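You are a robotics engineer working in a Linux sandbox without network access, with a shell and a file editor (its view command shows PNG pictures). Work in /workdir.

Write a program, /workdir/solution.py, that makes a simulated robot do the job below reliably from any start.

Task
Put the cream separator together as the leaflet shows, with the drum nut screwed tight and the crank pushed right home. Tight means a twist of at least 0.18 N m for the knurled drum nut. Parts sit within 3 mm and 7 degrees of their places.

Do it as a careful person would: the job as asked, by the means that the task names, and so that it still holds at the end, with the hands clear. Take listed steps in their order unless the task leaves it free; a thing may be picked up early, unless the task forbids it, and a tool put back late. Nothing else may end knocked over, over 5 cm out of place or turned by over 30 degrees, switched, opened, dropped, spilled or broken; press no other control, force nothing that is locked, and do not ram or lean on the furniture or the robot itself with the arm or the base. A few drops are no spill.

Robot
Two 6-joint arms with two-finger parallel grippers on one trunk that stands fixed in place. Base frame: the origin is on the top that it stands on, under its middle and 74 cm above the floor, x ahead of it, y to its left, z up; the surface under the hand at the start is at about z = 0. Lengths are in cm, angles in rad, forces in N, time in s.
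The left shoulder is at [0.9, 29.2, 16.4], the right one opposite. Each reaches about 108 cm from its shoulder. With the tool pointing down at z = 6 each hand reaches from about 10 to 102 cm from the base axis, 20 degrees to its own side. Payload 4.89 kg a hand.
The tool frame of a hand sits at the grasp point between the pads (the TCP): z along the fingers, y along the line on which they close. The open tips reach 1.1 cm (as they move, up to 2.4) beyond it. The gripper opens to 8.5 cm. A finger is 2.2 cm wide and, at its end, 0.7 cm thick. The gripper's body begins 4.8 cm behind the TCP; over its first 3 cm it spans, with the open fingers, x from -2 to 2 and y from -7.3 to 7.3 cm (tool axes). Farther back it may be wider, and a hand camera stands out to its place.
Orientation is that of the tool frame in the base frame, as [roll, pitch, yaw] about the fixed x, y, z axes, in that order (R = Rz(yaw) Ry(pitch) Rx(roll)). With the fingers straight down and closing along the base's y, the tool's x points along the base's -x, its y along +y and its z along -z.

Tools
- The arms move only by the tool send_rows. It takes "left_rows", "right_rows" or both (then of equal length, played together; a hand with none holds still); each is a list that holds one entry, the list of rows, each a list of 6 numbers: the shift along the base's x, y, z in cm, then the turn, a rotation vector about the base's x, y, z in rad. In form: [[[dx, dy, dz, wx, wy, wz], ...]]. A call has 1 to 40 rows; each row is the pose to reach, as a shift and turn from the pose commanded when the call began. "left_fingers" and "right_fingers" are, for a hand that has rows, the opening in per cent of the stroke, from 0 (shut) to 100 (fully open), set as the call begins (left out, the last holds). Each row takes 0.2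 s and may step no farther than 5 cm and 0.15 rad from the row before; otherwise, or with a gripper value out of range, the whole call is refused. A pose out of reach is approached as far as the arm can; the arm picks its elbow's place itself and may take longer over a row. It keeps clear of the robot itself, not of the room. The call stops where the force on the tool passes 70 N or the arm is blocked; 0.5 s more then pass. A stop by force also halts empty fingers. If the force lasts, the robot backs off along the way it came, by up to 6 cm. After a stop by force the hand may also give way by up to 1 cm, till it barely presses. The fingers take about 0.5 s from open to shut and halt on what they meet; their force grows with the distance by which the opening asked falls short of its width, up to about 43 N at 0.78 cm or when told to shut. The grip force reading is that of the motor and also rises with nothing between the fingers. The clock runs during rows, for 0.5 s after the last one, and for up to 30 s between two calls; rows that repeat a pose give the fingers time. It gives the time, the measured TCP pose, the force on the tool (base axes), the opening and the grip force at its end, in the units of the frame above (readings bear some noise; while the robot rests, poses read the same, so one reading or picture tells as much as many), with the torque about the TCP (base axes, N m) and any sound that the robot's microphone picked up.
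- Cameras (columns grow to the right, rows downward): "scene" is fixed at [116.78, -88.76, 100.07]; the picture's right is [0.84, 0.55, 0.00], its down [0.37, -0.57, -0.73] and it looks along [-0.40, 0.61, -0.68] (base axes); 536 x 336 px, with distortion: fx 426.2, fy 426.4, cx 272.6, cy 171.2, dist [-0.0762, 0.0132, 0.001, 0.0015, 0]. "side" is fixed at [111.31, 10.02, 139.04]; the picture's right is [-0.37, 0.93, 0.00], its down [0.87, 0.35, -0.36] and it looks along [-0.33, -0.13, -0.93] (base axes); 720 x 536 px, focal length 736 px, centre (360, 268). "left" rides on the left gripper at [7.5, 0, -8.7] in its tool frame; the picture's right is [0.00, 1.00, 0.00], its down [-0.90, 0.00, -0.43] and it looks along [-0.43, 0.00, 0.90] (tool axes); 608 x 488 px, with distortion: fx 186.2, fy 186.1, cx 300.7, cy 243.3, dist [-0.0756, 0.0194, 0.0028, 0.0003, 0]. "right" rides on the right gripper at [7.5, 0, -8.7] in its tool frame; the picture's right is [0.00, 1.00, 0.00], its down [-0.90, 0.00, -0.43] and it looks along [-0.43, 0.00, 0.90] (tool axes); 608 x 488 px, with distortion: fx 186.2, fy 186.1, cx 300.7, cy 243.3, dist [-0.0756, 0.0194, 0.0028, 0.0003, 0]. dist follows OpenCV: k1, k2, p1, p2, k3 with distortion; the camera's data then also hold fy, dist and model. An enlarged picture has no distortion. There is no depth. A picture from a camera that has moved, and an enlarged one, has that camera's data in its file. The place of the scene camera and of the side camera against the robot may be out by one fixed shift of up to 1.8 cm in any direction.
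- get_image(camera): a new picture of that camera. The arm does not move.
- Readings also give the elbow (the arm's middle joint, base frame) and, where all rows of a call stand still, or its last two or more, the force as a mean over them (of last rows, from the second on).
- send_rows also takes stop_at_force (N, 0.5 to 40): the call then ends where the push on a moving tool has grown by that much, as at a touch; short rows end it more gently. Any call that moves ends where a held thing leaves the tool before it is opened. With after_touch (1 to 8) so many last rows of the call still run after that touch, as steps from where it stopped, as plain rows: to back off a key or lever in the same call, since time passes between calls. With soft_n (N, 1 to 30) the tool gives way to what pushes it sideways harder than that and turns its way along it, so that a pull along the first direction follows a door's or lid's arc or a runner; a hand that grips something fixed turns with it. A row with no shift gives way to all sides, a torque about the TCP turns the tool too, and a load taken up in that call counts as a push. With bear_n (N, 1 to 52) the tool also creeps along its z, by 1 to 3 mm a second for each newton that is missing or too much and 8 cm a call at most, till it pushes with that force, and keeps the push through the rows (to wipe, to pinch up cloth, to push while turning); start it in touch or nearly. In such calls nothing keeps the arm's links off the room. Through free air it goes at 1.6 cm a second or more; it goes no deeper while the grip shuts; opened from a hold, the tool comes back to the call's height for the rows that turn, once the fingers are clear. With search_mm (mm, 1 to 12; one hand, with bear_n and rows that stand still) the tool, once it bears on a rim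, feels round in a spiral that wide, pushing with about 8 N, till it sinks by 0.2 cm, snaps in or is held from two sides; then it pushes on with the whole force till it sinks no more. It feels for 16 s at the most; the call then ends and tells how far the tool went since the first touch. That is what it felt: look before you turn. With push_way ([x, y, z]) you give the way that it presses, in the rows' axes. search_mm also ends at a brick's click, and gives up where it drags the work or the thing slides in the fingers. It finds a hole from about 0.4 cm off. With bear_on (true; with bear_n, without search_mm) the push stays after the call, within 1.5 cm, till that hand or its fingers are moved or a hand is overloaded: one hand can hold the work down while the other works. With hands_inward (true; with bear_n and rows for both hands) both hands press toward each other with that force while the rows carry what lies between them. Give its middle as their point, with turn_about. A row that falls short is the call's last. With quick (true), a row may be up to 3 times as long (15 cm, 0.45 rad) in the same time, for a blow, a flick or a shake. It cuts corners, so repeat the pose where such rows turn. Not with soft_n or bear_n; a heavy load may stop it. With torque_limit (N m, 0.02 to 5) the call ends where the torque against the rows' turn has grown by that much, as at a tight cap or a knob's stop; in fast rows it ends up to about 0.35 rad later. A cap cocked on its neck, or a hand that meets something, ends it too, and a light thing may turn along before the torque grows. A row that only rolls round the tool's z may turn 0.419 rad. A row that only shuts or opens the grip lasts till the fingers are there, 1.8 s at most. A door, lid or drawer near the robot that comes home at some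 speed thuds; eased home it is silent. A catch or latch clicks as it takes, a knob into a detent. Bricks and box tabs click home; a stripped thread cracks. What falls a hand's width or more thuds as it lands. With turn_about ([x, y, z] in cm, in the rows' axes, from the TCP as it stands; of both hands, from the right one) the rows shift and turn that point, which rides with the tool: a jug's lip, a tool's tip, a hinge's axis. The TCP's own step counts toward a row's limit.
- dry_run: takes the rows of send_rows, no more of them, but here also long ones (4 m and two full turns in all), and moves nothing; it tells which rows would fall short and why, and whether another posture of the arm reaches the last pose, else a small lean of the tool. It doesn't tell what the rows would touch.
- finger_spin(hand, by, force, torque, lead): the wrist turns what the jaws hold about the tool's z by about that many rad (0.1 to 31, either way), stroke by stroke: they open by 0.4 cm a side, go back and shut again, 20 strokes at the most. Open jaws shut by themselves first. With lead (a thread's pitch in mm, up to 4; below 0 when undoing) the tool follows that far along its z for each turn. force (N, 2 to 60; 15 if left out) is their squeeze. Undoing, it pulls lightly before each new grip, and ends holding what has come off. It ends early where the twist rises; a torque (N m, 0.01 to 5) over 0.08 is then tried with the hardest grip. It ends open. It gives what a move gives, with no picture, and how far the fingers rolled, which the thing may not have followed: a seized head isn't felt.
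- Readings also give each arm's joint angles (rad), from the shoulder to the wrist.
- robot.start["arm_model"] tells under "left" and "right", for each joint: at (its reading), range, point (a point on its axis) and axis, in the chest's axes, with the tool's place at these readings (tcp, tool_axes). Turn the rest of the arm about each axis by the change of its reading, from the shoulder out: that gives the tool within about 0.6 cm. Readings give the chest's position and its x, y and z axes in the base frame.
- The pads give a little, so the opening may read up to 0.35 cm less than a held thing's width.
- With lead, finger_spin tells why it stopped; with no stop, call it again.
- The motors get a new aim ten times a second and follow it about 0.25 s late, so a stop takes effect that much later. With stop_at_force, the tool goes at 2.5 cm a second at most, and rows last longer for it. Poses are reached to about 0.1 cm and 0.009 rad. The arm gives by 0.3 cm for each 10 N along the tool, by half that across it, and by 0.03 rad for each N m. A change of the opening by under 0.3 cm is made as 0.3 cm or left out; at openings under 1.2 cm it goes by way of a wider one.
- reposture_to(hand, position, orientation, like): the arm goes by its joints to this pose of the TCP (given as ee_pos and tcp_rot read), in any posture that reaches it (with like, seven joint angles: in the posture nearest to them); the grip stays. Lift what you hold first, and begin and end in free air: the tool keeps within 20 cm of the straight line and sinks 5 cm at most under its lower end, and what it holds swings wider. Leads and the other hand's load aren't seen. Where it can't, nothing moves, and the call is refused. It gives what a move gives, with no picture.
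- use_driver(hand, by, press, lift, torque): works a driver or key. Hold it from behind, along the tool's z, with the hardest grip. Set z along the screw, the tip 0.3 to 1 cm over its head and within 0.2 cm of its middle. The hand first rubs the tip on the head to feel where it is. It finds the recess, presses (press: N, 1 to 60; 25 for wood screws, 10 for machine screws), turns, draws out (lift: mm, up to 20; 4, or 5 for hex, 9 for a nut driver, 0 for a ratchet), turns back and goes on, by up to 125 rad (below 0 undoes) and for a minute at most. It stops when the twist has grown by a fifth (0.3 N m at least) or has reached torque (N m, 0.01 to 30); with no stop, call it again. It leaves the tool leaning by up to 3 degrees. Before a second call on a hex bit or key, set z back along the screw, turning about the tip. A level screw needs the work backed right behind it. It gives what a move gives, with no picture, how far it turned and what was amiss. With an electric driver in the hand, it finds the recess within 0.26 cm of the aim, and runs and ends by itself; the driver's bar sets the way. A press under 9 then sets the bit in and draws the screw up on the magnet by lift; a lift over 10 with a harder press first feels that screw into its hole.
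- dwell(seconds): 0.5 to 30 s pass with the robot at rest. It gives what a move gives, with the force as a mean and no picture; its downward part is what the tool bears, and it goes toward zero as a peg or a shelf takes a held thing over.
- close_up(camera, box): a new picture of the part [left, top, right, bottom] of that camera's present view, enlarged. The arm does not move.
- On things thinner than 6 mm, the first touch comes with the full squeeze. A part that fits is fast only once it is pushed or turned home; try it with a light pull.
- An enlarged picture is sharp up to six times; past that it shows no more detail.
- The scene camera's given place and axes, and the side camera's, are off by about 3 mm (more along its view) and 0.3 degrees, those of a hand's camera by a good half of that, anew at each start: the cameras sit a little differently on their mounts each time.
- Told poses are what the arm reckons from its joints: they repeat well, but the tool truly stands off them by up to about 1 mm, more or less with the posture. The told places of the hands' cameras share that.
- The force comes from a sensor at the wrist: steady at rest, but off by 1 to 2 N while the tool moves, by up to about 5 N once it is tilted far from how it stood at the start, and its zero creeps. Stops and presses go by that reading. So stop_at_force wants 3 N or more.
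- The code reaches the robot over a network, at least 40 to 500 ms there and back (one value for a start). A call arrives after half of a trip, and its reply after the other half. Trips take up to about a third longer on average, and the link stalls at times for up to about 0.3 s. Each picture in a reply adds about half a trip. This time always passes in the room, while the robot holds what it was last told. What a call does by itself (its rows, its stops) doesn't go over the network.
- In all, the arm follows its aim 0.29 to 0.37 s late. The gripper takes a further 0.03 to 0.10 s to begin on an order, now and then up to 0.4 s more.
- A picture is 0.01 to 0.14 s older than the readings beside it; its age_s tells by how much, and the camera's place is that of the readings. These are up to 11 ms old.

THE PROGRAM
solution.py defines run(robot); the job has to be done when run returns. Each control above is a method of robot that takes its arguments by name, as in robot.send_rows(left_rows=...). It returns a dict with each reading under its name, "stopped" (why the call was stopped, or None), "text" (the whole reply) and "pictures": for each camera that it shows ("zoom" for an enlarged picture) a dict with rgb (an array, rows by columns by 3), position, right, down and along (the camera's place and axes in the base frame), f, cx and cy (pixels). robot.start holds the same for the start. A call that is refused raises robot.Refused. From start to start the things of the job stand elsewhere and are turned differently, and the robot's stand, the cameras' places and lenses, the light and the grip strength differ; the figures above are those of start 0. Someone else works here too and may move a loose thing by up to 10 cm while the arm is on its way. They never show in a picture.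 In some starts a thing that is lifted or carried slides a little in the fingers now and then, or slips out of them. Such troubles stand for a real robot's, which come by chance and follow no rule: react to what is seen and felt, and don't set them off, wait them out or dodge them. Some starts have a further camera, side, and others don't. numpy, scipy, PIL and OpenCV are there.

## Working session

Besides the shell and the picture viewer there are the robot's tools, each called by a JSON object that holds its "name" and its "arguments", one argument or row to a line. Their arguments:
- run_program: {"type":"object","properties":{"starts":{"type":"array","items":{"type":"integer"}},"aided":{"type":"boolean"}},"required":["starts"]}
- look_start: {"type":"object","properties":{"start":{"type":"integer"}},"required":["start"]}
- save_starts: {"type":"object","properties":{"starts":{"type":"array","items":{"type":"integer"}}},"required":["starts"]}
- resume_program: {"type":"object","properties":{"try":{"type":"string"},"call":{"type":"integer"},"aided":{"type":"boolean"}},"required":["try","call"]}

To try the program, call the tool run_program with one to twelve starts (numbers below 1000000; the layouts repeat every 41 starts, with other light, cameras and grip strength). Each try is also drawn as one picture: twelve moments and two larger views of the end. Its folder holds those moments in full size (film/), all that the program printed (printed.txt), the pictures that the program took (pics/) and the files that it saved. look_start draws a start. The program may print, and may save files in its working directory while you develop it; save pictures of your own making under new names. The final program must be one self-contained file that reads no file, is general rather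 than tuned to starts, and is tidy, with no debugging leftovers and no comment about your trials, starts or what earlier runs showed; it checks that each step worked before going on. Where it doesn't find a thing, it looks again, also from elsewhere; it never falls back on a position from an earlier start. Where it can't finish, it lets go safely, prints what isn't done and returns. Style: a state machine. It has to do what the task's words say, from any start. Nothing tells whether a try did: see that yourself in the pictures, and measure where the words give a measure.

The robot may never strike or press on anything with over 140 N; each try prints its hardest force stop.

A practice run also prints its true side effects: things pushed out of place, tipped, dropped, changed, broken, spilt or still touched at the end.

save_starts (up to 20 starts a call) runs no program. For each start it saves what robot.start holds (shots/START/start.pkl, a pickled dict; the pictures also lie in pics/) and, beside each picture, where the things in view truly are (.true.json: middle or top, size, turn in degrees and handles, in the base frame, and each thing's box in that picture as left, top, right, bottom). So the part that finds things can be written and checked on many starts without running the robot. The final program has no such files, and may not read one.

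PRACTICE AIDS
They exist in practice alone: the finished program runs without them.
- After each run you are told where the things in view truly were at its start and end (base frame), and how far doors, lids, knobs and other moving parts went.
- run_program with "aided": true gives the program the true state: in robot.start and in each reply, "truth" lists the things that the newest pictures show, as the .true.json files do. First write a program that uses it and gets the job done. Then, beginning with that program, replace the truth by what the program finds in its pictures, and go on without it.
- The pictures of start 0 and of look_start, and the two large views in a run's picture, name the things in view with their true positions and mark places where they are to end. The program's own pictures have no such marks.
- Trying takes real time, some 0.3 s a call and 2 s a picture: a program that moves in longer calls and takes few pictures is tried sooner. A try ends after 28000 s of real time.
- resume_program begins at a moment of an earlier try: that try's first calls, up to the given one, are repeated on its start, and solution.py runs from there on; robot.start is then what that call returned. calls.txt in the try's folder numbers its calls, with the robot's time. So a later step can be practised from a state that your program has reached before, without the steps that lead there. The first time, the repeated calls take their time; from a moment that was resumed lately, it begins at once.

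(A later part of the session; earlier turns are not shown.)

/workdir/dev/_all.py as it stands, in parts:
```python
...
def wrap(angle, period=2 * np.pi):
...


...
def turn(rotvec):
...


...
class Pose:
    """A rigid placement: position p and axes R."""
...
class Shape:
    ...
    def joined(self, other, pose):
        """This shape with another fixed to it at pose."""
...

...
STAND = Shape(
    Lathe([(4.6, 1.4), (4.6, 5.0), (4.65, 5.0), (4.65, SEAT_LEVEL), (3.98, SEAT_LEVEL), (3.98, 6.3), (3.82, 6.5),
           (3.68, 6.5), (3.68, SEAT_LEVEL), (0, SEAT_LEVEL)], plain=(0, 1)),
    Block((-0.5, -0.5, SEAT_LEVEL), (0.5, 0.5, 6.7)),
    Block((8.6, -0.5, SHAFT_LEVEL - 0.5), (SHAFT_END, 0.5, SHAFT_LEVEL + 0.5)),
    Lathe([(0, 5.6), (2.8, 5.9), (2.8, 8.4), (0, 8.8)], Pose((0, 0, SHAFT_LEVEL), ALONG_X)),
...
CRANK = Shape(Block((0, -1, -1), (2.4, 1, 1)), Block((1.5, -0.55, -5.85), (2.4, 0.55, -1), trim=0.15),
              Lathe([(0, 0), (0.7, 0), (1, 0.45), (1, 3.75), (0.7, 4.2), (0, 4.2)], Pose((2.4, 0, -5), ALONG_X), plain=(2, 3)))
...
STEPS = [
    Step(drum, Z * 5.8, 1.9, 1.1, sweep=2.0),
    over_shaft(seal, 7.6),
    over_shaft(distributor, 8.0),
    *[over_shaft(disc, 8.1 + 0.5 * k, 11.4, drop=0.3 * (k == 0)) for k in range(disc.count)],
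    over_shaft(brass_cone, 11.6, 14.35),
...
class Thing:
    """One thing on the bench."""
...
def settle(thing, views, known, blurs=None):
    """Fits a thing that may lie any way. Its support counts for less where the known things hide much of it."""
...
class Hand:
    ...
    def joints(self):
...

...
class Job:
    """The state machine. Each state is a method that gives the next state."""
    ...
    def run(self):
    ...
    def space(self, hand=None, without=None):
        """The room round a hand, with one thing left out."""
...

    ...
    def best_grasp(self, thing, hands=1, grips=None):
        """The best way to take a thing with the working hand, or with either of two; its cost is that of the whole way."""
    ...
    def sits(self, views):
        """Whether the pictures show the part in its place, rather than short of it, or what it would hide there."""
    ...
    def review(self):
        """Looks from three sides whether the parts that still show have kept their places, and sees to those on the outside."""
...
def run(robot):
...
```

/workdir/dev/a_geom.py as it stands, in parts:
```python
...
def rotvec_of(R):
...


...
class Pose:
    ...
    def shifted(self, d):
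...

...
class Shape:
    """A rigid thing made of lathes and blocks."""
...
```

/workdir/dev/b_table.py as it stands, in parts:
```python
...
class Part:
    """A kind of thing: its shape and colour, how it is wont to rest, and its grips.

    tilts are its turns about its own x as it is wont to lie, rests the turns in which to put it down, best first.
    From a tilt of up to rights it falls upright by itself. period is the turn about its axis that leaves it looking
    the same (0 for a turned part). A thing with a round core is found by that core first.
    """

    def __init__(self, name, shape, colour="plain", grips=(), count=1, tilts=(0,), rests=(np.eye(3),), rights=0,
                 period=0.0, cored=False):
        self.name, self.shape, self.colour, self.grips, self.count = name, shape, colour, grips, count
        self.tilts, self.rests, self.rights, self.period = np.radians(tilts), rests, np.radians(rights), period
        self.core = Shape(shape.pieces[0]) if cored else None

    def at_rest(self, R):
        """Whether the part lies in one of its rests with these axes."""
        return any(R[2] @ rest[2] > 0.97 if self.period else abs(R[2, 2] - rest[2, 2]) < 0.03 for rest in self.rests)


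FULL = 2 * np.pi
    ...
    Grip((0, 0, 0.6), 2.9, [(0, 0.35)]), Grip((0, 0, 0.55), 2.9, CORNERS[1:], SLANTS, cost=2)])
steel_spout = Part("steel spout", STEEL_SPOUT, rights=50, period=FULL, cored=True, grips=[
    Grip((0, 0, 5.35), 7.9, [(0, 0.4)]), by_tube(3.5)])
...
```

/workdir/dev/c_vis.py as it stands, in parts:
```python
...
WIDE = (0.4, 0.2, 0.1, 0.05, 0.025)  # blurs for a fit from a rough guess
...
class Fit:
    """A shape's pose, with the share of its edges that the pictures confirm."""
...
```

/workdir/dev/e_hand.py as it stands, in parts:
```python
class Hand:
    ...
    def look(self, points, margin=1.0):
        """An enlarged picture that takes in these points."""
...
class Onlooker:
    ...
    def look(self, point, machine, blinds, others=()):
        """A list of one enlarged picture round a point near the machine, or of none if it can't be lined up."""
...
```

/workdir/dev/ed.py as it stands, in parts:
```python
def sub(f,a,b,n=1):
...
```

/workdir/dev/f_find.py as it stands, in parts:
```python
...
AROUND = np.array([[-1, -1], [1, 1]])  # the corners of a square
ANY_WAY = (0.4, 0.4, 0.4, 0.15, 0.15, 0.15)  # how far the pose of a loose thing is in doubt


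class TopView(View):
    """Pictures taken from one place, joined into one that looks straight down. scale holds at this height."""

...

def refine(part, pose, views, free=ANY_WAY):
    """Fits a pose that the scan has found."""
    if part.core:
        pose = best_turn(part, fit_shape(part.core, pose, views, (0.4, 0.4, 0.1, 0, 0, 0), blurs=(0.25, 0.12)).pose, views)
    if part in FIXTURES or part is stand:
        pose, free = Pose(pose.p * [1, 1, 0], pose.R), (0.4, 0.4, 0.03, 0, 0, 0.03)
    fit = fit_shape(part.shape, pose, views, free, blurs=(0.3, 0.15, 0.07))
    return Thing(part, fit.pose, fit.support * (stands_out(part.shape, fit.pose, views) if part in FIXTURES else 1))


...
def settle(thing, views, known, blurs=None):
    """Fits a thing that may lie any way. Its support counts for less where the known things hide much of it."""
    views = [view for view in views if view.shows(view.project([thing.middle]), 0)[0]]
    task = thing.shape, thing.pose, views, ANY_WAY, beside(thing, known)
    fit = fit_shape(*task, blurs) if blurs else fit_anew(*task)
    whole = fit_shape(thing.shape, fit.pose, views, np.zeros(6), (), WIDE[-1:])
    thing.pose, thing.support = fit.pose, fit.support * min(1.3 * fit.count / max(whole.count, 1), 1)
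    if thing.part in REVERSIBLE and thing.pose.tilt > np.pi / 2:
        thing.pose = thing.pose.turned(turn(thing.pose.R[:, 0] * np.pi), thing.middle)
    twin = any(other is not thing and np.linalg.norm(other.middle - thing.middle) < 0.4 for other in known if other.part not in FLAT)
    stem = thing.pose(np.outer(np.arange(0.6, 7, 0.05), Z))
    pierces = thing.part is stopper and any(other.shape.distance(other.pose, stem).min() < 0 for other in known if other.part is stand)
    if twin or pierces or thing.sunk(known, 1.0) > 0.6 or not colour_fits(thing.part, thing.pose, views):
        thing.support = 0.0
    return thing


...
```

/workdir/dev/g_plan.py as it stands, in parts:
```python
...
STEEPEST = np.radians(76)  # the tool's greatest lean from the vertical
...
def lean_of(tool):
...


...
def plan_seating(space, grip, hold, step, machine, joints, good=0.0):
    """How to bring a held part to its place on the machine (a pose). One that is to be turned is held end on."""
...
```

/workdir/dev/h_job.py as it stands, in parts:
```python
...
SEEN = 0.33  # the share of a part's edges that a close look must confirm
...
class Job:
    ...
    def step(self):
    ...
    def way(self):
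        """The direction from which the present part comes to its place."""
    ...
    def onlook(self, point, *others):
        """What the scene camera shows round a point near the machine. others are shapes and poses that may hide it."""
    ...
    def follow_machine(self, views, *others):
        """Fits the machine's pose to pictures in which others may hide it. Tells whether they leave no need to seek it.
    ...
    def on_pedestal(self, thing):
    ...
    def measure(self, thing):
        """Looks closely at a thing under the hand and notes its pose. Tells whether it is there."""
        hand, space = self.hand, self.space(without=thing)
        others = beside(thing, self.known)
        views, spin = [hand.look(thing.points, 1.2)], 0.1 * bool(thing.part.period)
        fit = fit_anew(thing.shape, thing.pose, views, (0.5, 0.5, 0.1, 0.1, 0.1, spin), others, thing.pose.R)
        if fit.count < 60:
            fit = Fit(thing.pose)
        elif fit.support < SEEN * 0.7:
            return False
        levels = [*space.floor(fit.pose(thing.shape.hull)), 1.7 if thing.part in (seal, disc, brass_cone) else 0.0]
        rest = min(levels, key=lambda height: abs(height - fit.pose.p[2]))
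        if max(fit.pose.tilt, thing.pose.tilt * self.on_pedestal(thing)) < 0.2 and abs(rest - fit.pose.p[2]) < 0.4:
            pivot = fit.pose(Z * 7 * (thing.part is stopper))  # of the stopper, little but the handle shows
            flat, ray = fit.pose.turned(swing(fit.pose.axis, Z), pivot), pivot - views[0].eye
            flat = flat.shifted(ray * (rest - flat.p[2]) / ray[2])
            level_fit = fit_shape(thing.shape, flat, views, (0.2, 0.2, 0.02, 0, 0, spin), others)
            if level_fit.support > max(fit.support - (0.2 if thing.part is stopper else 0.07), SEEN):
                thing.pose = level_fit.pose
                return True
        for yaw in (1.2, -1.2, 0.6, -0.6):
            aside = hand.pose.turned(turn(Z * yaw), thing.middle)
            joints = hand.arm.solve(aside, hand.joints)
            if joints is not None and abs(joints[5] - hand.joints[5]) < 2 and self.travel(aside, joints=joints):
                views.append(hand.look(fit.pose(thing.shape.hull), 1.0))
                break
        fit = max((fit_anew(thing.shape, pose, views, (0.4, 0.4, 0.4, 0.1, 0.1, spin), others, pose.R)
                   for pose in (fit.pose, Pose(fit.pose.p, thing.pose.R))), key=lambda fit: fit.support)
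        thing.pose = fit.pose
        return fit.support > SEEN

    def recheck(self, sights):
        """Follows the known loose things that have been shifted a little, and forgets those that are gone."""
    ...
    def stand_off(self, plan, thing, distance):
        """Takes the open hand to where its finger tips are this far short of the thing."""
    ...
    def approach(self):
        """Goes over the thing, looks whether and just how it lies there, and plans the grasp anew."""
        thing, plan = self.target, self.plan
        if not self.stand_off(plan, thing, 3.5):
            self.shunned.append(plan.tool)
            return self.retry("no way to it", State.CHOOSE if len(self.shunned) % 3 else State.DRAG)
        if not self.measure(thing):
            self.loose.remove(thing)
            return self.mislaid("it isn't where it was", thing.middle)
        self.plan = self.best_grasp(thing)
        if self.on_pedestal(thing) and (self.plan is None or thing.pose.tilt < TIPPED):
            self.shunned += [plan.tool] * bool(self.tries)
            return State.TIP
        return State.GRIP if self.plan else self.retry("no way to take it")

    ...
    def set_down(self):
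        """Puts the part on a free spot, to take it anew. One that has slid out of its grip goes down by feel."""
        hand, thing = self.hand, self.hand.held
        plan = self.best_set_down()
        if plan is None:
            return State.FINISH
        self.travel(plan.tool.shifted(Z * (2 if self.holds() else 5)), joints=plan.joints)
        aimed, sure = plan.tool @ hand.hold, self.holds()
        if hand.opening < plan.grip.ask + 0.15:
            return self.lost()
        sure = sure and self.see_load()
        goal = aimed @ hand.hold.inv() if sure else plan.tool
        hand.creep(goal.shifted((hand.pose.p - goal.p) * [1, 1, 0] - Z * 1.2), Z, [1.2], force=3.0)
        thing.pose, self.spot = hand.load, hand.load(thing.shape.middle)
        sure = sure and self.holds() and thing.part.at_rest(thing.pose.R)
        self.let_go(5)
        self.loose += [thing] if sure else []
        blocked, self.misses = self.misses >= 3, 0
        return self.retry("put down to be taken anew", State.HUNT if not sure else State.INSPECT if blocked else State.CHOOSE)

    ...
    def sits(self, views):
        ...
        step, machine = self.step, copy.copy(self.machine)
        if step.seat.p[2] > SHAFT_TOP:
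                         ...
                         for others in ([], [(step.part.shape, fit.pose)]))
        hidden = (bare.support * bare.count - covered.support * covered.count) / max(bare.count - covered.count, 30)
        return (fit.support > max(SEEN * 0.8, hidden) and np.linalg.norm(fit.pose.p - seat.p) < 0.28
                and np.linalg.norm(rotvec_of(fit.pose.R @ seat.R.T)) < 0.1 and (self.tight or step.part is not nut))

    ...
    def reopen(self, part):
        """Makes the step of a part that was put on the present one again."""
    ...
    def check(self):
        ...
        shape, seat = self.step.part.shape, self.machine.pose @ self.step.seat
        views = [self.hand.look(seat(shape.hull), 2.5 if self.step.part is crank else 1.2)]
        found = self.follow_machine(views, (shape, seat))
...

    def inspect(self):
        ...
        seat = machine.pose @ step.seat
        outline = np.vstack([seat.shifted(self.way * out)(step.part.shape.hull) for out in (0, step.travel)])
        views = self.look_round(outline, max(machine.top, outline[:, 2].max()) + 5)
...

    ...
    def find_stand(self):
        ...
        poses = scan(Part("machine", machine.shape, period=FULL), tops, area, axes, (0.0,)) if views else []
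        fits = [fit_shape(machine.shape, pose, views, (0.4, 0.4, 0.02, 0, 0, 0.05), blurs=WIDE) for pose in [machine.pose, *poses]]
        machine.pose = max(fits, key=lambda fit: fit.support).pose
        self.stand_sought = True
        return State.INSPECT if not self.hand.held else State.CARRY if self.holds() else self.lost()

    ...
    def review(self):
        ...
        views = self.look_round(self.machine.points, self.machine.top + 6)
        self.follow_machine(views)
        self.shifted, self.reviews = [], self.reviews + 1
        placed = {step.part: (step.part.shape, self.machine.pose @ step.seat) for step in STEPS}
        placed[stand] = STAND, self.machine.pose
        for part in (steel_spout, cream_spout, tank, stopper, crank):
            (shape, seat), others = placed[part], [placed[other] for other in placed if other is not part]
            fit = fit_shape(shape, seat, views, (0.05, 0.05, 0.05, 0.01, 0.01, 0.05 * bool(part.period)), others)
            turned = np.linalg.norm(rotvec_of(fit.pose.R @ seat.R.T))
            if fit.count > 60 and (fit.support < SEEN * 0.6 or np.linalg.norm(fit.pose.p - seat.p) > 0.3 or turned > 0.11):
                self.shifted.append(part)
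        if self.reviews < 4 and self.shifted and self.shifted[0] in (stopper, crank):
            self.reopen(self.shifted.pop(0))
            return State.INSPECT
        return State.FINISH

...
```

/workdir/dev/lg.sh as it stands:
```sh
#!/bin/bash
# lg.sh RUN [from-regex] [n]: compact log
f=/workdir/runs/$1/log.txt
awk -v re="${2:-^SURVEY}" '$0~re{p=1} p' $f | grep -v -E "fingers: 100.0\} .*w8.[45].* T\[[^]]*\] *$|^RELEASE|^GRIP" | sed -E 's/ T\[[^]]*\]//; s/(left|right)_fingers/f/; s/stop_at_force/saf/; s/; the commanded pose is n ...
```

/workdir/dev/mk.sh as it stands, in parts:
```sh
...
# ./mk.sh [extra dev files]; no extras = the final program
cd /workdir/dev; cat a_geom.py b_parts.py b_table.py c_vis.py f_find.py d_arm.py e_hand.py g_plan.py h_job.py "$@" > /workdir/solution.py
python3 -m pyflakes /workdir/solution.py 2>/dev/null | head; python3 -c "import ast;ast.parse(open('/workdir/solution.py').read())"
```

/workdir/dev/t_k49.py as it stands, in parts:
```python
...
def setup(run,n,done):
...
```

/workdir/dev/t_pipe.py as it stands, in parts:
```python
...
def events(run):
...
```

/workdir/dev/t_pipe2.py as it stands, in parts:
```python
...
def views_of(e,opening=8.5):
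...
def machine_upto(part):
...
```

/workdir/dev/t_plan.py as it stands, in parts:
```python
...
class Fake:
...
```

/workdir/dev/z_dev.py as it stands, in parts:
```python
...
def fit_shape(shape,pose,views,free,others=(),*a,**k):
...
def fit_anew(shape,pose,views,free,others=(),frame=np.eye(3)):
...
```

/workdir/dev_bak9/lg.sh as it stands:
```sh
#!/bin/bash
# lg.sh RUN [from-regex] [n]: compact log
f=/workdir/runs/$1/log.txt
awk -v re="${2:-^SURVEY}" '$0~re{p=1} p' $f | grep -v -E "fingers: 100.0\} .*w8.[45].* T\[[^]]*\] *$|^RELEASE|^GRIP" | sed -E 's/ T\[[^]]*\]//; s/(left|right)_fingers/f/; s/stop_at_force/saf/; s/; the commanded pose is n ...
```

```bash
cd /workdir/dev; W=200 ./lg.sh 046_start89 "^SET_DOWN crank left t=1284" 26 | grep -v "onlook" ; sed -n '/^def free_spots/,/^def plan_drag\|^def plan_push\|^def plan_pour\|^def plan_foot/p' g_plan.py; grep -n "^crank = " -A8 b_table.py
```

```text
SET_DOWN crank left t=1284 c451
 fit crank s0.63 n313 d[-0.02,-0.01,-0.01] -> [44.37,-5.95,3.3] y-58 t72.7  #236
 c454  {saf: 3.0} -> [47.0,-11.99,5.19] w2.02 F[0.5,2.0,3.0] load [44.5,-5.99,1.13] y-61 t72.8 
 c455  {f: 35.29} -> [47.0,-12.0,5.19] w2.99 F[0.7,2.2,2.9] load [44.49,-6.01,1.13] y-61 t72.8 
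crank: put down to be taken anew
CHOOSE crank left t=1295 c456
 plan left cost 3.49 lean 13 [44.51,-6.03,4.14] j [0.6,0.4,2.0,2.6,1.5,-0.4] cpu 1.6
APPROACH crank left t=1295 c456
 c457  {f: 35.29} -> [43.8,-4.72,10.46] w2.99 F[0.0,0.4,-0.1]  
 fit crank s0.69 n243 d[0.05,-0.06,-0.11] -> [44.55,-6.05,1.02] y-62 t72.7  #237
 fit crank s0.65 n500 d[-0.06,0.11,0.13] -> [44.49,-5.94,1.15] y-62 t72.1  #238
 fit crank s0.65 n500 d[-0.06,0.12,0.13] -> [44.49,-5.94,1.15] y-62 t72.1  #239
 plan left cost 10.47 lean 35 [46.97,-12.05,5.14] j [0.9,0.8,1.4,1.9,2.1,1.4] cpu 5.2
 c461  {f: 35.29} -> [45.71,-13.94,8.4] w2.99 F[0.7,2.3,2.5]  
 c462  {saf: 4.0} -> [47.0,-12.12,5.19] w2.99 F[0.8,2.2,3.0]  
 c463  {f: 0.0} -> [47.07,-12.05,5.21] w2.02 F[0.8,2.0,3.2]  
CARRY crank left t=1319 c464
 plan left cost 10.47 lean 35 [46.97,-12.05,5.14] j [0.9,0.8,1.4,1.9,2.1,1.4] cpu 0.0
SET_DOWN crank left t=1319 c464
 fit crank s0.64 n313 d[0.07,-0.07,0.02] -> [44.54,-6.11,3.24] y-57 t73.0  #240
 c467  {saf: 3.0} -> [47.1,-12.06,5.2] w2.02 F[0.8,2.3,3.2] load [44.53,-6.06,1.17] y-60 t72.5 
 c468  {f: 35.29} -> [47.1,-12.06,5.2] w2.99 F[0.8,2.2,3.1] load [44.53,-6.06,1.17] y-60 t72.5 
crank: put down to be taken anew
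CHOOSE crank left t=1330 c469
 plan left cost 3.71 lean 13 [44.55,-6.11,4.17] j [0.6,0.5,1.9,2.6,1.5,-0.4] cpu 1.7
APPROACH crank left t=1330 c469
def free_spots(space, thing, bench):
    """A few flat places with room for this thing, each with its cost. bench gives two corners of the bench's top."""
    reach = min(thing.shape.radius, 4)
    spots = np.stack(np.meshgrid(*[np.arange(low + reach + 2, high - reach - 2, 1.5) for low, high in bench.T], [0.0]), -1).reshape(-1, 3)
    spots[:, 2] = space.floor(spots, reach)
    room = cKDTree(space.points[:, :2]).query(spots[:, :2])[0] - reach
    usable = (room > 0.8) & (spots[:, 2] == space.floor(spots, -reach))
    overhead, brink = space.tree.query(spots + 18 * Z)[0], np.abs(spots[:, None, :2] - bench).min(axis=(1, 2))
    costs = (0.02 * np.linalg.norm(spots - thing.middle, axis=1) + 0.5 * (crowding(room, 7) + crowding(overhead, 22))
             + crowding(brink, 14) + crowding(spots[:, 0] - bench[0, 0], 25))
    chosen = []
    for i in np.flatnonzero(usable)[np.argsort(costs[usable])]:
        if len(chosen) < 8 and all(np.linalg.norm(spots[i] - other) > 9 for other, _ in chosen):
            chosen.append((spots[i], costs[i]))
    return chosen


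def grasps(thing, grips):
    """The poses of the tool that may take a thing as it lies, each with its cost and grip."""
    pose = thing.pose
    if thing.part.period == 0 and pose.tilt > 0.05:
        pose = pose @ Pose(R=turn(Z * heading(np.cross(pose.R.T @ Z, Z))))
    for grip in grips:
        for cost, local in grip.holds:
            tool = pose @ local
            if lean_of(tool) < STEEPEST - 0.08 and abs(tool.R[2, 1]) < 0.45:
                yield cost + lean_of(tool) ** 2 + 2 * abs(tool.R[2, 1]), tool, grip


def plan_grasp(space, thing, tool, grip):
    """The plan to take a thing with the tool at this pose, or None if there is no room for it."""
    out = grip.way_out(tool)
    if min(space.headroom(tool(gripper(w).hull)) for w in (grip.open, grip.width)) < 0.04:
        return None
    if min(gripper(grip.open).distance(tool.shifted(out * d), thing.points).min() for d in (0, 1, 2.5)) < 0.03:
        return None
    room = min(space.gripper_room(tool.shifted(shift), grip.open) for shift in (0 * out, 2 * out, 4 * out, 2.5 * Z))
    posture = space.posture(tool, [6 * Z, 6 * out]) if room > 0.12 else None
    if posture is None:
        return None
    cost = crowding(room, 1.0) + posture[1] + 0.05 * abs(posture[0][5] - space.hand.joints[5])
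    return Plan(cost, space.hand, tool, posture[0], grip, tool.inv() @ thing.pose)


class Handling:
    """A search for a cheap chain of grasps and set-downs that brings a part to its place on the machine.

    Each branch is a generator that yields what it expects the whole chain to cost before it does more work; the
    branch that expects least goes on.
    """

    DETOUR = 8.0  # what a set-down and a new grasp cost
    FAIR = 1.5  # a set-down or a later grasp that costs less than this is followed up at once

    def __init__(self, spaces, step, machine, axes, spots):
        self.spaces, self.step, self.part, self.machine, self.spots = spaces, step, step.part, machine, spots
        self.queue, self.order, self.visited, self.seatings, self.places = [], itertools.count(), set(), {}, {}
        self.chain, self.cost = None, np.inf
        self.rests = [*self.part.rests, *([] if self.part.at_rest(axes) else [axes])]  # it may be moved as it lies
        self.followed = [0] * len(self.rests)  # set-downs that led nowhere so far make more of their kind wait
        self.aside = None  # some way to put the part down

    def advance(self, branch):
        expected = next(branch, None)
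        if expected is not None:
            heapq.heappush(self.queue, (expected, next(self.order), branch))

    def solve(self):
        """The first plan of the chain, or None."""
        for _ in range(150000):
            if self.queue and not self.chain:
                self.advance(heapq.heappop(self.queue)[2])
        return self.chain and self.chain[0]

    def key(self, label, pose):
        return (label, *np.round(np.r_[pose.p, pose.axis, pose.R[:, 0] * bool(self.part.period)], 2))

    def seating(self, space, grip, hold):
        """What it costs to bring the part to its place, held like this."""
        key = self.key(space, hold)
        if key not in self.seatings:
            plan = plan_seating(space, grip, hold, self.step, self.machine, space.hand.joints, good=0.5)
            self.seatings[key] = plan.cost if plan else np.inf
        return self.seatings[key]

    def onward(self, lying, spaces, limit):
        """The least that it costs, up to limit, to take the part as it lies and bring it straight to its place.

        The grasp is tried in each of spaces; with none, it only has to clear the ground.
        """
        for cost, tool, grip in sorted(grasps(lying, self.part.grips), key=lambda grasp: grasp[0]):
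            if cost < limit and tool(gripper(grip.open).hull)[:, 2].min() > lying.bottom:
                for space in self.spaces:
                    total = cost + self.seating(space, grip, tool.inv() @ lying.pose)
                    if total < limit and space in spaces:
                        plan = plan_grasp(space, lying, tool, grip)
                        total += max(plan.cost - self.FAIR, 0) if plan else np.inf
                    limit = min(limit, total)
        return limit

    def outlooks(self):
        """For each of the part's rests, the least that it costs to go on from there."""
        least = [self.onward(Thing(self.part, resting(self.part.shape, R)), (), 2 * self.DETOUR) for R in self.rests]
        return np.minimum(least, min(least) + self.DETOUR)

    def take(self, space, thing, grips, cost=0.0, chain=(), shunned=()):
        """Adds the ways to take a thing with one hand. Those like a shunned pose of the tool cost more."""
        for more, tool, grip in grasps(thing, grips):
            more += 1.5 * sum(np.trace(tool.R @ other.R.T) > 2.75 for other in shunned)
            self.advance(self.grasp(space, thing, tool, grip, cost + more, chain))

    def grasp(self, space, thing, tool, grip, cost, chain):
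        yield cost
        hold = tool.inv() @ thing.pose
        seating = self.seating(space, grip, hold)
        ahead = seating if seating < np.inf else self.DETOUR + min(self.outlooks)
        yield cost + ahead
        plan = self.key(space, hold) not in self.visited and plan_grasp(space, thing, tool, grip)
        if plan:
            cost, chain = cost + plan.cost - self.FAIR * bool(chain), (*chain, plan)
            yield cost + ahead - 0.25
            if seating < np.inf:
                self.chain, self.cost = chain, cost + seating
            else:
                self.put(space, grip, plan.hold, cost, chain)

    def put(self, space, grip, hold, cost=0.0, chain=()):
        """Adds the ways to put the held part down in one of its rests. It may topple the last of the way."""
        if self.key(space, hold) in self.visited:
            return
        self.visited.add(self.key(space, hold))
        for rank, rest in enumerate(self.rests):
            if not self.part.period:
                rest = rest @ turn(Z * (heading(-rest[2]) - heading(hold.R[2])))
            fingers, rights = rest @ hold.R[2], self.part.rights * (rest[2, 2] > 0.99)
            lean = np.arccos(np.clip(-fingers[2], -1, 1))
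            for topple in {max(lean - limit, 0) for limit in np.radians([58, 70]) if lean - limit <= rights}:
                R = turn(unit(np.cross(fingers, -Z)) * topple) @ rest
                for (spot, more), yaw in itertools.product(self.spots, np.arange(12) * FULL / 12):
                    more += self.DETOUR + 3 * topple + 5 * max(lean - topple - 1.02, 0)
                    held, lying = (resting(self.part.shape, turn(Z * yaw) @ axes, gap) for axes, gap in ((R, 0.15), (rest, 0)))
                    held, lying = (pose.shifted(spot - pose(self.part.shape.middle) * [1, 1, 0]) for pose in (held, lying))
                    self.advance(self.release(space, grip, hold, rank, held, lying, cost + more, chain))

    def release(self, space, grip, hold, rank, held, lying, cost, chain):
        yield cost + self.outlooks[rank]
        place = self.key(rank, lying)
        if place not in self.places:
            thing = Thing(self.part, lying)
            clear = space.tree.query(thing.points[::3], distance_upper_bound=1)[0].min() > 0.8
            self.places[place] = self.onward(thing, self.spaces, min(self.outlooks) + self.DETOUR) if clear else None
        ahead, charged = self.places[place], -1
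        if ahead is None:
            return
        while charged < self.followed[rank] and place not in self.visited:
            charged = self.followed[rank]
            yield cost + ahead + 0.5 * charged
        joints = chain[-1].joints if chain else space.hand.joints
        plan = place not in self.visited and plan_release(space, grip, hold, [held], 3 * Z, joints)
        if plan:
            cost, self.aside = cost + plan.cost - self.FAIR, self.aside or plan
            yield cost + ahead + 0.5 * charged
            if place not in self.visited:
                self.visited.add(place)
                self.followed[rank] += 1
                for taker in self.spaces:
                    self.take(taker, Thing(self.part, lying), self.part.grips, cost + 0.5 * (taker is not space), (*chain, plan))


def plan_route(space, goal, opening, joints=None):
    """Legs that take the hand, and what it holds, up, across and down to goal by the lowest clear way; or None.

    Where no straight way across is clear, it goes round. An arm that starts with too little room has to gain some.
    """
    hand, arm = space.hand, space.arm
    joints = arm.solve(goal, joints)
    if joints is None or space.arm_room(joints)[0] < 0.5:
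        return None
    allowed, cramped = max(space.arm_room(end)[1] for end in (hand.joints, joints)) + 0.5, space.arm_room(hand.joints)[0] - 0.2
    body = np.vstack([gripper(width).points[::7] for width in {hand.opening, hand.opening if opening is None else opening}])
    palm = body[body[:, 2] < -4.5]
    if hand.held:
        body = np.vstack([body, hand.hold(hand.held.shape.points[::3])])

    def corners(pose, seed):
        arm_room, palm_room, clear = min(space.arm_room(seed)[0] - 0.2, 0), min(space.room(pose(palm)) - 0.3, 1), False
        for rise in [1.5 * i for i in range(21)]:
            corner = pose.shifted(Z * rise)
            seed, room = arm.solve(corner, seed, -0.01) if rise else seed, space.room(corner(body))
            if seed is None or space.arm_room(seed)[0] < arm_room or space.room(corner(palm)) < palm_room or (clear and room < 0.4):
                return
            clear |= room > 0.5
            if room > 0.5 and rise in (0, 1.5, 3, 4.5, 7.5, 12, 16.5, 22.5, 30):
                yield rise, corner, seed

    def across(first, last):
        (_, a, from_joints), (_, b, to_joints) = first, last
        count = int(max(np.linalg.norm(b.p - a.p) / 2, np.abs(to_joints - from_joints).max() / 0.15)) + 2
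        between = np.linspace(from_joints, to_joints, count + 1)[1:-1]
        poses = [arm.chain(joints)[2] for joints in between]
        for i in sorted(range(len(poses)), key=lambda i: (i % 4, abs(i - count / 2))):
            from_ends = min(np.linalg.norm(poses[i].p - end.p) + 8 * np.linalg.norm(rotvec_of(poses[i].R @ end.R.T))
                            for end in (a, b))
            room, brush = space.arm_room(between[i])
            needed = min(cramped + 0.1 * np.linalg.norm(poses[i].p - hand.pose.p), 0.3)
            if space.room(poses[i](body)) < min(0.4 + 0.3 * from_ends, 2) or room < needed or brush > allowed:
                return None
        return [*poses, b]

    def detours(pairs):
        chance = np.random.default_rng(0)
        for spread in np.linspace(0.1, 0.6, 400 if pairs else 0):
            first, last = pairs[chance.integers(len(pairs))]
            via = first[2] + chance.uniform(0.2, 0.8) * (last[2] - first[2]) + chance.normal(0, spread, 6) * [1, 1, 1, 1, 0.5, 0.5]
            pose = arm.chain(via)[2]
            if lean_of(pose) < STEEPEST and arm.solve(pose, via) is not None and space.room(pose(body)) > 2.5:
                yield first, (0, pose, via), last

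    starts = list(corners(hand.pose, hand.joints)) or [(0, hand.pose, hand.joints)]
    pairs = sorted(itertools.product(starts, corners(goal, joints)), key=lambda pair: pair[0][0] + pair[1][0])
    for stops in itertools.chain(pairs, detours(pairs)):
        paths = list(itertools.takewhile(bool, itertools.starmap(across, zip(stops, stops[1:]))))
        if len(paths) == len(stops) - 1:
            return [stops[0][1]] * (stops[0][0] > 0) + paths + [goal] * (stops[-1][0] > 0)
    return None
109:crank = Part("crank", CRANK, "red", tilts=(90, -90), rests=[ON_SOCKET, LYING, LYING.T], period=FULL, grips=[
110-    Grip((0, -1.4, 0), 2.0, [(0, 0.7)], range(10, 65, 10), (90,)),
111-    *[Grip((1.95, 0, z), 0.9, [(0.7, 0.4), (0.4, 0.6)], (45, 55, 65), (0,), gap=0.35, cost=1) for z in (-2.3, -2.7)],
112-    *[Grip((0, 0, z), 2.0, CORNERS[:2], range(30, 155, 15), (0,), frame=Pose((2.4, 0, -5), ALONG_X)) for z in (2.0, 3.0)],
113-    Grip((1.2, 0, 0), 2.4, CORNERS[:2], range(45, 140, 15), (0,), cost=1)])
114-REVERSIBLE = [seal, nut]  # either way up
115-
116-
117-class Step:
```

```bash
cd /workdir/dev; sed -n '/^def plan_seating/,/^def /p' g_plan.py | head -40; sed -n '/    def posture/,/^    def \|^def /p' g_plan.py; cat > t_c89.py <<'E'
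from t_k49 import *
J=setup('046_start89',89,len(STEPS)-1); J.hand=h=J.hands[1]; t=J.loose[0]
def pose(p,yaw,tilt):
    R=turn(-Y*np.radians(tilt)); R0=Pose(R=R); return Pose(p,turn(Z*(np.radians(yaw)-R0.yaw))@R)
for p,y,tl in (([44.49,-6.01,1.13],-61,72.8),([44.49,-5.94,1.15],-62,72.1),([44.49,-5.94,1.15],-62,72.8),([44.49,-6.01,1.13],-61,72.1)):
    t.pose=pose(p,y,tl); pl=J.best_grasp(t); print(p,y,tl,round(pl.cost,2),pl.tool.p.round(2),np.degrees(lean_of(pl.tool)).round())
    if pl.cost<8:
        q=plan_seating(J.space(h,t),pl.grip,pl.hold,J.step,J.machine.pose,pl.joints); print('   seat',q.cost,np.degrees(lean_of(q.tool)),q.joints.round(2))
print(np.degrees(STEEPEST))
E
timeout 300 python3 t_c89.py
```

```text
def plan_seating(space, grip, hold, step, machine, joints, good=0.0):
    """How to bring a held part to its place on the machine (a pose). One that is to be turned is held end on."""
    if step.sweep and hold.axis[2] > -0.99:
        return None
    drop = step.drop + grip.drop
    seat = machine @ step.seat.shifted(step.way * drop)
    poses = [seat @ Pose(R=turn(Z * yaw)) for yaw in np.arange(0, FULL - 0.01, step.part.period or np.pi / 8)]
    return plan_release(space, grip, hold, poses, machine.R @ step.way * (step.travel - drop), joints, step.sweep, good)


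def plan_foot(space, goal, joints):
    def posture(self, tool, shifts, sweep=0.0):
        """The joints for a pose that the arm can take and leave by these shifts, and what the posture costs; or None."""
        joints = self.arm.solve(tool)
        if joints is None or joints[5] + sweep > self.arm.high[5] - 0.1:
            return None
        shifted = [self.arm.solve(tool.shifted(shift), joints) for shift in shifts]
        if any(other is None for other in shifted):
            return None
        rooms, brushes = zip(*[self.arm_room(other) for other in [joints, *shifted]])
        spare = np.minimum(joints - self.arm.low, self.arm.high - joints).min()
        stretch = crowding(joints[2] - 0.35, 0.5) + crowding(abs(np.sin(joints[4])) - 0.3, 0.3)
        cost = crowding(min(rooms), 4) + 1.2 * max(brushes) + crowding(spare, 0.5) + stretch
        return (joints, cost) if min(rooms) > 1.0 else None


def crowding(room, wanted):
[44.49, -6.01, 1.13] -61 72.8 3.65 [44.51 -6.04  4.13] 13.0
   seat 0.7901088188916814 59.999999999999986 [-0.31  0.32  2.24  2.19  0.57  1.14]
[44.49, -5.94, 1.15] -62 72.1 10.79 [ 46.85 -12.09   5.14] 35.0
[44.49, -5.94, 1.15] -62 72.8 3.61 [44.51 -5.97  4.15] 13.0
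   seat 0.7907834515488043 59.999999999999986 [-0.31  0.32  2.24  2.19  0.57  1.14]
[44.49, -6.01, 1.13] -61 72.1 10.78 [ 46.96 -12.12   5.14] 35.0
76.0
```

```bash
cd /workdir/dev; for r in /workdir/runs/046_*; do echo $r $(stat -c %y $r/found.pkl $r/log.txt $r/film.png | cut -c12-19); done; W=200 ./lg.sh 046_start79 "^FIND_STAND steel spout left t=2291" 14 | grep "fit machine" | head -12; cat y_skip.py y_k.py; sed -n '/^def fit_shape/,/^def /p' z_dev.py | head -20
```

```text
/workdir/runs/046_start78 03:23:55 04:16:42 00:00:00
/workdir/runs/046_start79 03:23:57 05:39:44 00:00:00
/workdir/runs/046_start80 03:23:31 04:21:55 00:00:00
/workdir/runs/046_start82 03:23:22 04:13:16 00:00:00
/workdir/runs/046_start83 03:23:50 04:36:12 00:00:00
/workdir/runs/046_start85 03:23:46 04:20:57 00:00:00
/workdir/runs/046_start87 03:23:24 04:21:05 00:00:00
/workdir/runs/046_start89 03:23:28 04:29:00 00:00:00
/workdir/runs/046_start91 03:22:59 04:13:30 00:00:00
/workdir/runs/046_start93 03:23:19 04:19:24 00:00:00
 fit machine s0.02 n2256 d[-0.03,0.0,0.0] -> [55.89,3.43,-0.07] y90 t0.0  #676
 fit machine s0.04 n1207 d[-0.44,0.19,-0.0] -> [44.32,14.86,-0.2] y92 t0.0  #677
 fit machine s0.02 n1813 d[0.21,-0.23,0.0] -> [51.98,14.16,-0.2] y76 t0.0  #678
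 fit machine s0.04 n1524 d[0.14,0.25,0.01] -> [45.18,14.08,-0.19] y62 t0.0  #679
 fit machine s0.03 n1878 d[0.28,-0.42,-0.0] -> [51.2,13.4,-0.2] y100 t0.0  #680
 fit machine s0.04 n1187 d[-0.29,0.35,0.0] -> [43.63,14.46,-0.2] y98 t0.0  #681
 fit machine s0.03 n1489 d[-0.33,0.45,0.0] -> [45.83,14.0,-0.2] y109 t0.0  #682
 fit machine s0.02 n1775 d[-0.38,0.23,-0.0] -> [52.78,14.61,-0.2] y73 t0.0  #683
 fit machine s0.04 n1596 d[-0.02,-0.11,0.0] -> [44.18,-5.88,-0.2] y129 t0.0  #684
 fit machine s0.02 n1730 d[-0.35,0.1,0.0] -> [46.93,13.37,-0.2] y77 t0.0  #685
 fit machine s0.03 n1275 d[-0.33,-0.12,-0.0] -> [43.59,13.15,-0.2] y128 t0.0  #686

_survey=Job.survey
def survey(self):
    s=_survey(self); self.done=SKIP; return s
Job.survey=survey
SKIP=13
def fit_shape(shape,pose,views,free,others=(),*a,**k):
    f=_fit(shape,pose,views,free,others,*a,**k); show(f,shape,pose,views,others); return f
def show(f,shape,pose,views,others):
```

```bash
cd /workdir/dev; cat > e26.py <<'E'
from ed import *
# pipes
sub('b_table.py','''A thing with a round core is found by that core first.''','''A thing with a round core is found by that core first; a spout's turn shows by
    its pipe alone. outline takes in the part, with its pipe turned any way.''')
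sub('b_table.py','period=0.0, cored=False):','period=0.0, cored=False, piped=False):')
sub('b_table.py','''        self.core = Shape(shape.pieces[0]) if cored else None
''','''        self.core = Shape(shape.pieces[0]) if cored or piped else None
        self.pipe = Shape(*shape.pieces[1:]) if piped else None
        self.outline = np.vstack([shape.hull @ turn(Z * np.pi * k / 6) for k in range(12 if piped else 1)])
''')
sub('b_table.py','rights=50, period=FULL, cored=True','rights=50, period=FULL, piped=True',2)
sub('f_find.py','''def refine(part''','''def fit_pipe(part, pose, views, others):
    """Turns a spout about its axis to where its pipe shows best. The support is that of the pipe alone."""
    free, others = (0.04, 0.04, 0.04, 0, 0, 0.05), [*others, (part.core, pose)]
    fits = [fit_shape(part.pipe, pose @ Pose(R=turn(Z * yaw)), views, free, others, frame=pose.R) for yaw in np.arange(0, FULL, 0.12)]
    best = max(fits, key=lambda fit: fit.support * fit.count / (fit.count + 20))
    return Fit(Pose(pose.p, best.pose.R), best.support, best.count)


def refine(part''')
sub('f_find.py','''    fit = fit_shape(*task, blurs) if blurs else fit_anew(*task)
''','''    fit = fit_shape(*task, blurs) if blurs else fit_anew(*task)
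    if thing.part.pipe and fit.support > 0.25:
        fit = fit_shape(thing.shape, fit_pipe(thing.part, fit.pose, views, task[-1]).pose, views, SETTLED, task[-1], blurs or WIDE[1:])
''')
sub('f_find.py','''is in doubt


class TopView''','''is in doubt
SETTLED = (0.1, 0.1, 0.1, 0.02, 0.02, 0.02)  # and that of one that has been fitted


class TopView''')
sub('h_job.py','views, spin = [hand.look(thing.points, 1.2)], 0.1','views, spin = [hand.look(thing.pose(thing.part.outline), 1.2)], 0.1')
sub('h_job.py','''        if max(fit.pose.tilt, thing.pose.tilt * self.on_pedestal(thing)) < 0.2 and abs(rest - fit.pose.p[2]) < 0.4:
''','''        tilt = max(fit.pose.tilt, thing.pose.tilt * self.on_pedestal(thing))
        if tilt < 0.2 and abs(rest - fit.pose.p[2]) < 0.4 and not thing.part.pipe:
''')
sub('h_job.py','views.append(hand.look(fit.pose(thing.shape.hull), 1.0))','views.append(hand.look(fit.pose(thing.part.outline), 1.0))')
sub('h_job.py','''key=lambda fit: fit.support)
        thing.pose = fit.pose
''','''key=lambda fit: fit.support)
        if thing.part.pipe:
            fit = fit_shape(thing.shape, fit_pipe(thing.part, fit.pose, views, others).pose, views, SETTLED, others)
        thing.pose = fit.pose
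''')
sub('h_job.py','''        hidden = (bare.support''','''        pipe = fit_pipe(step.part, fit.pose, views, others) if step.part.pipe else fit
        hidden = (bare.support''')
sub('h_job.py','''        return (fit.support > max(SEEN * 0.8, hidden) and np.linalg.norm(fit.pose.p - seat.p) < 0.28
                and np.linalg.norm(rotvec_of(fit.pose.R @ seat.R.T)) < 0.1 and (self.tight or step.part is not nut))''',
'''        return (fit.support > max(SEEN * 0.8, hidden) and np.linalg.norm(fit.pose.p - seat.p) < 0.28 and pipe.support > SEEN * 0.6
                and np.linalg.norm(rotvec_of(pipe.pose.R @ seat.R.T)) < 0.1 and (self.tight or step.part is not nut))''')
sub('h_job.py','views = [self.hand.look(seat(shape.hull), 2.5 if','views = [self.hand.look(seat(self.step.part.outline), 2.5 if')
sub('h_job.py','seat.shifted(self.way * out)(step.part.shape.hull) for out in (0, step.travel)','seat.shifted(self.way * out)(step.part.outline) for out in (0, step.travel)')
# review
sub('h_job.py','''        self.follow_machine(views)
        self.shifted, self.reviews = [], self.reviews + 1
''','''        self.follow_machine(views)
        aside = self.onlook(self.machine.pose(Z * 14))
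        self.shifted, self.reviews = [], self.reviews + 1
''')
sub('h_job.py','''            fit = fit_shape(shape, seat, views, (0.05, 0.05, 0.05, 0.01, 0.01, 0.05 * bool(part.period)), others)
            turned = np.linalg.norm(rotvec_of(fit.pose.R @ seat.R.T))
            if fit.count > 60 and (fit.support < SEEN * 0.6 or np.linalg.norm(fit.pose.p - seat.p) > 0.3 or turned > 0.11):
''','''            if part.pipe:  # the tank hides most of the spouts
                fit = fit_pipe(part, seat, views + aside, others)
                shows = fit.count > 30 and fit.support > SEEN * 1.2
            else:
                fit = fit_shape(shape, seat, views, (0.05, 0.05, 0.05, 0.01, 0.01, 0.05 * bool(part.period)), others)
                shows = fit.count > 60
            turned = np.linalg.norm(rotvec_of(fit.pose.R @ seat.R.T))
            if shows and (fit.support < SEEN * 0.6 or np.linalg.norm(fit.pose.p - seat.p) > 0.3 or turned > 0.11):
''')
sub('h_job.py','''        if self.reviews < 4 and self.shifted and self.shifted[0] in (stopper, crank):
            self.reopen(self.shifted.pop(0))
''','''        if self.reviews < 4 and self.shifted and self.shifted[-1] in (stopper, crank):
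            self.reopen(self.shifted.pop())
''')
# the machine is only taken to have moved where it shows
sub('h_job.py','''        fits = [fit_shape(machine.shape, pose, views, (0.4, 0.4, 0.02, 0, 0, 0.05), blurs=WIDE) for pose in [machine.pose, *poses]]
        machine.pose = max(fits, key=lambda fit: fit.support).pose
''','''        fits = [fit_shape(machine.shape, pose, views, (0.4, 0.4, 0.02, 0, 0, 0.05), blurs=WIDE) for pose in [machine.pose, *poses]]
        machine.pose = max([Fit(machine.pose, SEEN * 0.5), *fits], key=lambda fit: fit.support).pose
''')
# no going round in circles
sub('h_job.py','''        thing, plan = self.target, self.plan
        if not self.stand_off(plan, thing, 3.5):''','''        thing, plan, axes = self.target, self.plan, self.target.pose.R
        if not self.stand_off(plan, thing, 3.5):''')
sub('h_job.py','''        self.plan = self.best_grasp(thing)
        if self.on_pedestal''','''        self.plan = self.best_grasp(thing)
        if thing.part.period and self.plan and self.plan.cost > plan.cost + 4 and np.linalg.norm(rotvec_of(axes @ thing.pose.R.T)) < 0.05:
            thing.pose = thing.pose.turned(axes @ thing.pose.R.T, thing.middle)  # no more than the fit's doubt
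            self.plan = self.best_grasp(thing) or self.plan
        if self.on_pedestal''')
sub('h_job.py','''        self.loose += [thing] if sure else []
''','''        self.loose += [thing] if sure else []
        self.shunned += [self.plan.tool] * (self.tries > 2)
''')
E
python3 e26.py && ./mk.sh z_dev.py; sed -n '/    def turned/,/    def /p' a_geom.py; awk 'length>140' /workdir/solution.py | head -20 | cut -c1-60 | head; awk 'length>140' a_geom.py b_parts.py b_table.py c_vis.py f_find.py d_arm.py e_hand.py g_plan.py h_job.py | wc -l
```

```text
    def turned(self, R, about=None):
        about = self.p if about is None else np.asarray(about, float)
        return Pose(about + R @ (self.p - about), R @ self.R)

    def toward(self, other, share):
NAMES={'stand':'separator stand','seal':'drum seal','distrib
        print('      fit %s s%.2f n%d d%s -> %s'%(name,f.sup
    notes=[l[:230] for l in r['text'].split('\n') if not l.s
        print('    c%d %s %s -> %s w%.2f F%s T%s'%(DEV['call
        print('%s %s %s t=%.0f c%d'%(name.upper(),self.step.
            print('   '+'; '.join('%s %s %.2f'%(t.part.name,
        if name=='search': print('   '+'; '.join('%s %s %.2f
        if name in('choose','approach','carry') and self.pla
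    print('      onlook',len(v),None if self.error is None e
    finally: sys.stdout=sys.__stdout__; print(''.join(l for 
0
```

```bash
cd /workdir/dev; cat > t_pipe3.py <<'E'
from t_pipe2 import *
import io,contextlib
def one(run):
    try: ev=events(run)
    except Exception as x: return None
    out=run[1:3]+'_'+run[9:]
    for part in (steel_spout,cream_spout):
      for e in ev:
        if e['state']=='CHECK' and e['part']==part.name and e['pics']:
            M=list(fits(e,'machine')); ms,st=machine_upto(part); J=Job(Fake(0)); J.machine=Thing(stand,M[0][1]); J.machine.shape=ms; J.todo=[st]; vs=views_of(e)
            t0=time.time(); ok=J.sits(vs); f=fit_pipe(part,J.machine.pose@st.seat,vs,[(ms,M[0][1])])
            out+=' | %s %d %.2f %4.0f'%(part.name[:2],ok,f.support,np.degrees(wrap(f.pose.yaw-(J.machine.pose@st.seat).yaw)))
            if not ok:
                t=settle(Thing(part,(J.machine.pose@st.seat).shifted(Z*.3)),vs,J.known,WIDE[1:]); out+=' settle %.2f %4.0f'%(t.support,np.degrees(wrap(t.pose.yaw-(J.machine.pose@st.seat).yaw)))
            break
    R=[e for e in ev if e['state']=='REVIEW']; C=[e for e in ev if e['state']=='CHECK' and e['part']=='crank']
    if R and C and list(fits(R[-1],'machine')):
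        J=Job(Fake(0)); J.machine=Thing(stand,list(fits(R[-1],'machine'))[0][1]); J.machine.shape=machine_upto(crank)[0].joined(CRANK,STEPS[-1].seat); J.todo=[]
        vs=views_of(R[-1]); sc=[v for v in views_of(C[-1]) if v.scene]
        J.look_round=lambda *a:vs; J.onlook=lambda *a:sc; t0=time.time(); s=J.review()
        out+=' | review %s %s %.0fs'%(s.name,[p.name for p in J.shifted],time.time()-t0)
        pl={s.part:(s.part.shape,J.machine.pose@s.seat) for s in STEPS}; pl[stand]=STAND,J.machine.pose
        for part in (steel_spout,cream_spout):
            f=fit_pipe(part,pl[part][1],vs+sc,[pl[o] for o in pl if o is not part]); out+=' %.0f/%.2f/%d'%(np.degrees(wrap(f.pose.yaw-pl[part][1].yaw)),f.support,f.count)
    return out
if __name__=='__main__':
    runs=[r.split('/')[-1] for r in sorted(glob.glob('/workdir/runs/04[2456]_*'))]
    for s in Pool(2).imap(one,runs):
        if s: print(s,flush=True)
E
time timeout 570 python3 t_pipe3.py 2>&1 | tail -50
```

```text
42_42 | st 0 0.44   -1 settle 0.40    0 | cr 1 0.66   -1 | review INSPECT [] 8s 84/0.31/34 0/0.71/32
42_46 | st 0 0.34   -0 settle 0.44    0 | cr 1 0.37   -1
42_50 | st 0 0.46 -109 settle 0.40 -107 | cr 0 0.57    1 settle 0.61    0 | review FINISH [] 8s -107/0.45/17 1/0.42/64
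42_51
42_53 | st 1 0.20   -4 | cr 1 0.68    0 | review FINISH [] 6s -1/0.46/15 -1/0.40/37
42_54
42_56
42_57 | st 1 0.45    0 | cr 0 0.23  -83 settle 0.39    2 | review FINISH [] 6s 0/0.61/12 2/0.83/29
42_58
42_59 | st 1 0.41   -0 | cr 1 0.49   -0 | review FINISH [] 6s 85/0.93/16 1/0.59/32
44_43 | st 0 0.46   87 settle 0.48   86 | cr 1 0.75    0 | review FINISH ['tank'] 7s 84/0.36/37 0/0.39/45
44_45 | st 1 0.38    1 | cr 1 0.34    1 | review FINISH [] 7s 90/0.26/38 3/0.35/64
44_47 | st 1 0.41    0 | cr 1 0.61    0 | review FINISH [] 7s 0/0.47/30 -2/0.39/77
44_49 | st 1 0.46    1 | cr 1 0.42   -1 | review INSPECT ['tank'] 7s 82/0.31/21 -1/0.66/33
44_52 | st 1 0.50    0 | cr 1 0.55    0 | review FINISH [] 7s 86/0.47/23 -0/0.80/38
44_54 | st 0 0.48   -1 settle 0.40   -2 | cr 0 0.57    0 settle 0.35    2 | review FINISH [] 7s -0/0.36/34 -4/0.28/75
44_55 | st 1 0.30    1 | cr 1 0.52   -1 | review FINISH [] 6s -2/0.58/15 -1/0.79/37
44_56 | st 0 0.45    1 settle 0.55    0 | cr 1 0.61    0 | review FINISH [] 7s -0/0.63/12 0/0.65/61
44_60 | st 0 0.30   -2 settle 0.34   -2 | cr 0 0.21   -1 settle 0.40   -0 | review INSPECT [] 6s 0/0.54/15 -3/0.46/37
44_63 | st 1 0.33    0 | cr 1 0.39   -1 | review FINISH [] 6s 88/0.40/25 0/0.59/44
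45_64 | st 1 0.59    0 | cr 1 0.59    0 | review FINISH [] 8s 87/0.43/26 0/0.71/28
45_65 | st 1 0.29   -0 | cr 1 0.43   -1 | review FINISH [] 7s -2/0.43/13 -0/0.73/37
45_67 | st 1 0.63    0 | cr 1 0.67   -1 | review FINISH [] 8s 0/0.43/39 -1/0.71/59
45_68 | st 0 0.28   -3 settle 0.31   -1 | cr 0 0.60   -1 settle 0.52    0 | review FINISH ['tank'] 8s -2/0.38/37 0/0.54/44
45_70 | st 0 0.37    2 settle 0.31    1 | cr 0 0.43    0 settle 0.45    0
45_71 | st 1 0.61    1 | cr 1 0.71    1 | review FINISH [] 8s 1/0.72/18 3/0.67/71
45_73 | st 1 0.53    1 | cr 1 0.43   -1 | review FINISH [] 8s 2/0.65/39 -0/0.65/63
45_74 | st 1 0.48    1 | cr 1 0.56    1 | review FINISH [] 7s -3/0.69/11 0/0.51/31
45_76 | st 1 0.24   -0 | cr 0 0.53   52 settle 0.44   53 | review FINISH [] 7s 138/0.45/26 54/0.50/30
45_77 | st 0 0.46  -13 settle 0.57  -14 | cr 1 0.66   -1 | review FINISH ['steel spout'] 10s -10/0.40/36 -0/0.64/57
46_78 | st 1 0.45    1 | cr 1 0.67   -0 | review FINISH [] 9s 85/0.49/29 0/0.67/31
46_79 | st 0 0.33 -167 settle 0.43 -166 | cr 1 0.46    1 | review FINISH ['steel spout'] 7s -166/0.62/35 3/0.65/38
46_80 | st 1 0.44    1 | cr 0 0.35   -1 settle 0.53    0 | review FINISH [] 8s -0/0.37/31 1/0.56/77
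46_82 | st 1 0.48   -2 | cr 1 0.66    1 | review FINISH ['steel spout'] 8s 86/0.43/35 0/0.50/42
46_83 | st 0 0.25    0 settle 0.33   -1 | cr 0 0.36    0 settle 0.40   -0 | review FINISH [] 6s 82/0.83/6 -0/0.79/32
46_85 | st 1 0.64   -0 | cr 1 0.68    0 | review FINISH [] 8s 86/0.34/22 1/0.57/32
46_87 | st 0 0.46 -166 settle 0.37 -168 | cr 0 0.50   -0 settle 0.44    1 | review FINISH ['steel spout'] 6s -167/0.50/31 -0/0.25/39
46_89 | st 0 0.42   71 settle 0.39   71 | cr 1 0.29   -2 | review FINISH [] 6s 71/0.60/22 -1/0.41/38
46_91 | st 0 0.21 -127 settle 0.42 -127 | cr 1 0.29   -1 | review FINISH [] 7s -128/0.46/20 2/0.79/28
46_93 | st 0 0.35  -94 settle 0.35  -95 | cr 1 0.28   -2 | review FINISH ['cream spout'] 6s 73/0.59/24 -12/0.74/35
real	7m40.784s
user	15m5.642s
sys	0m0.564s
```

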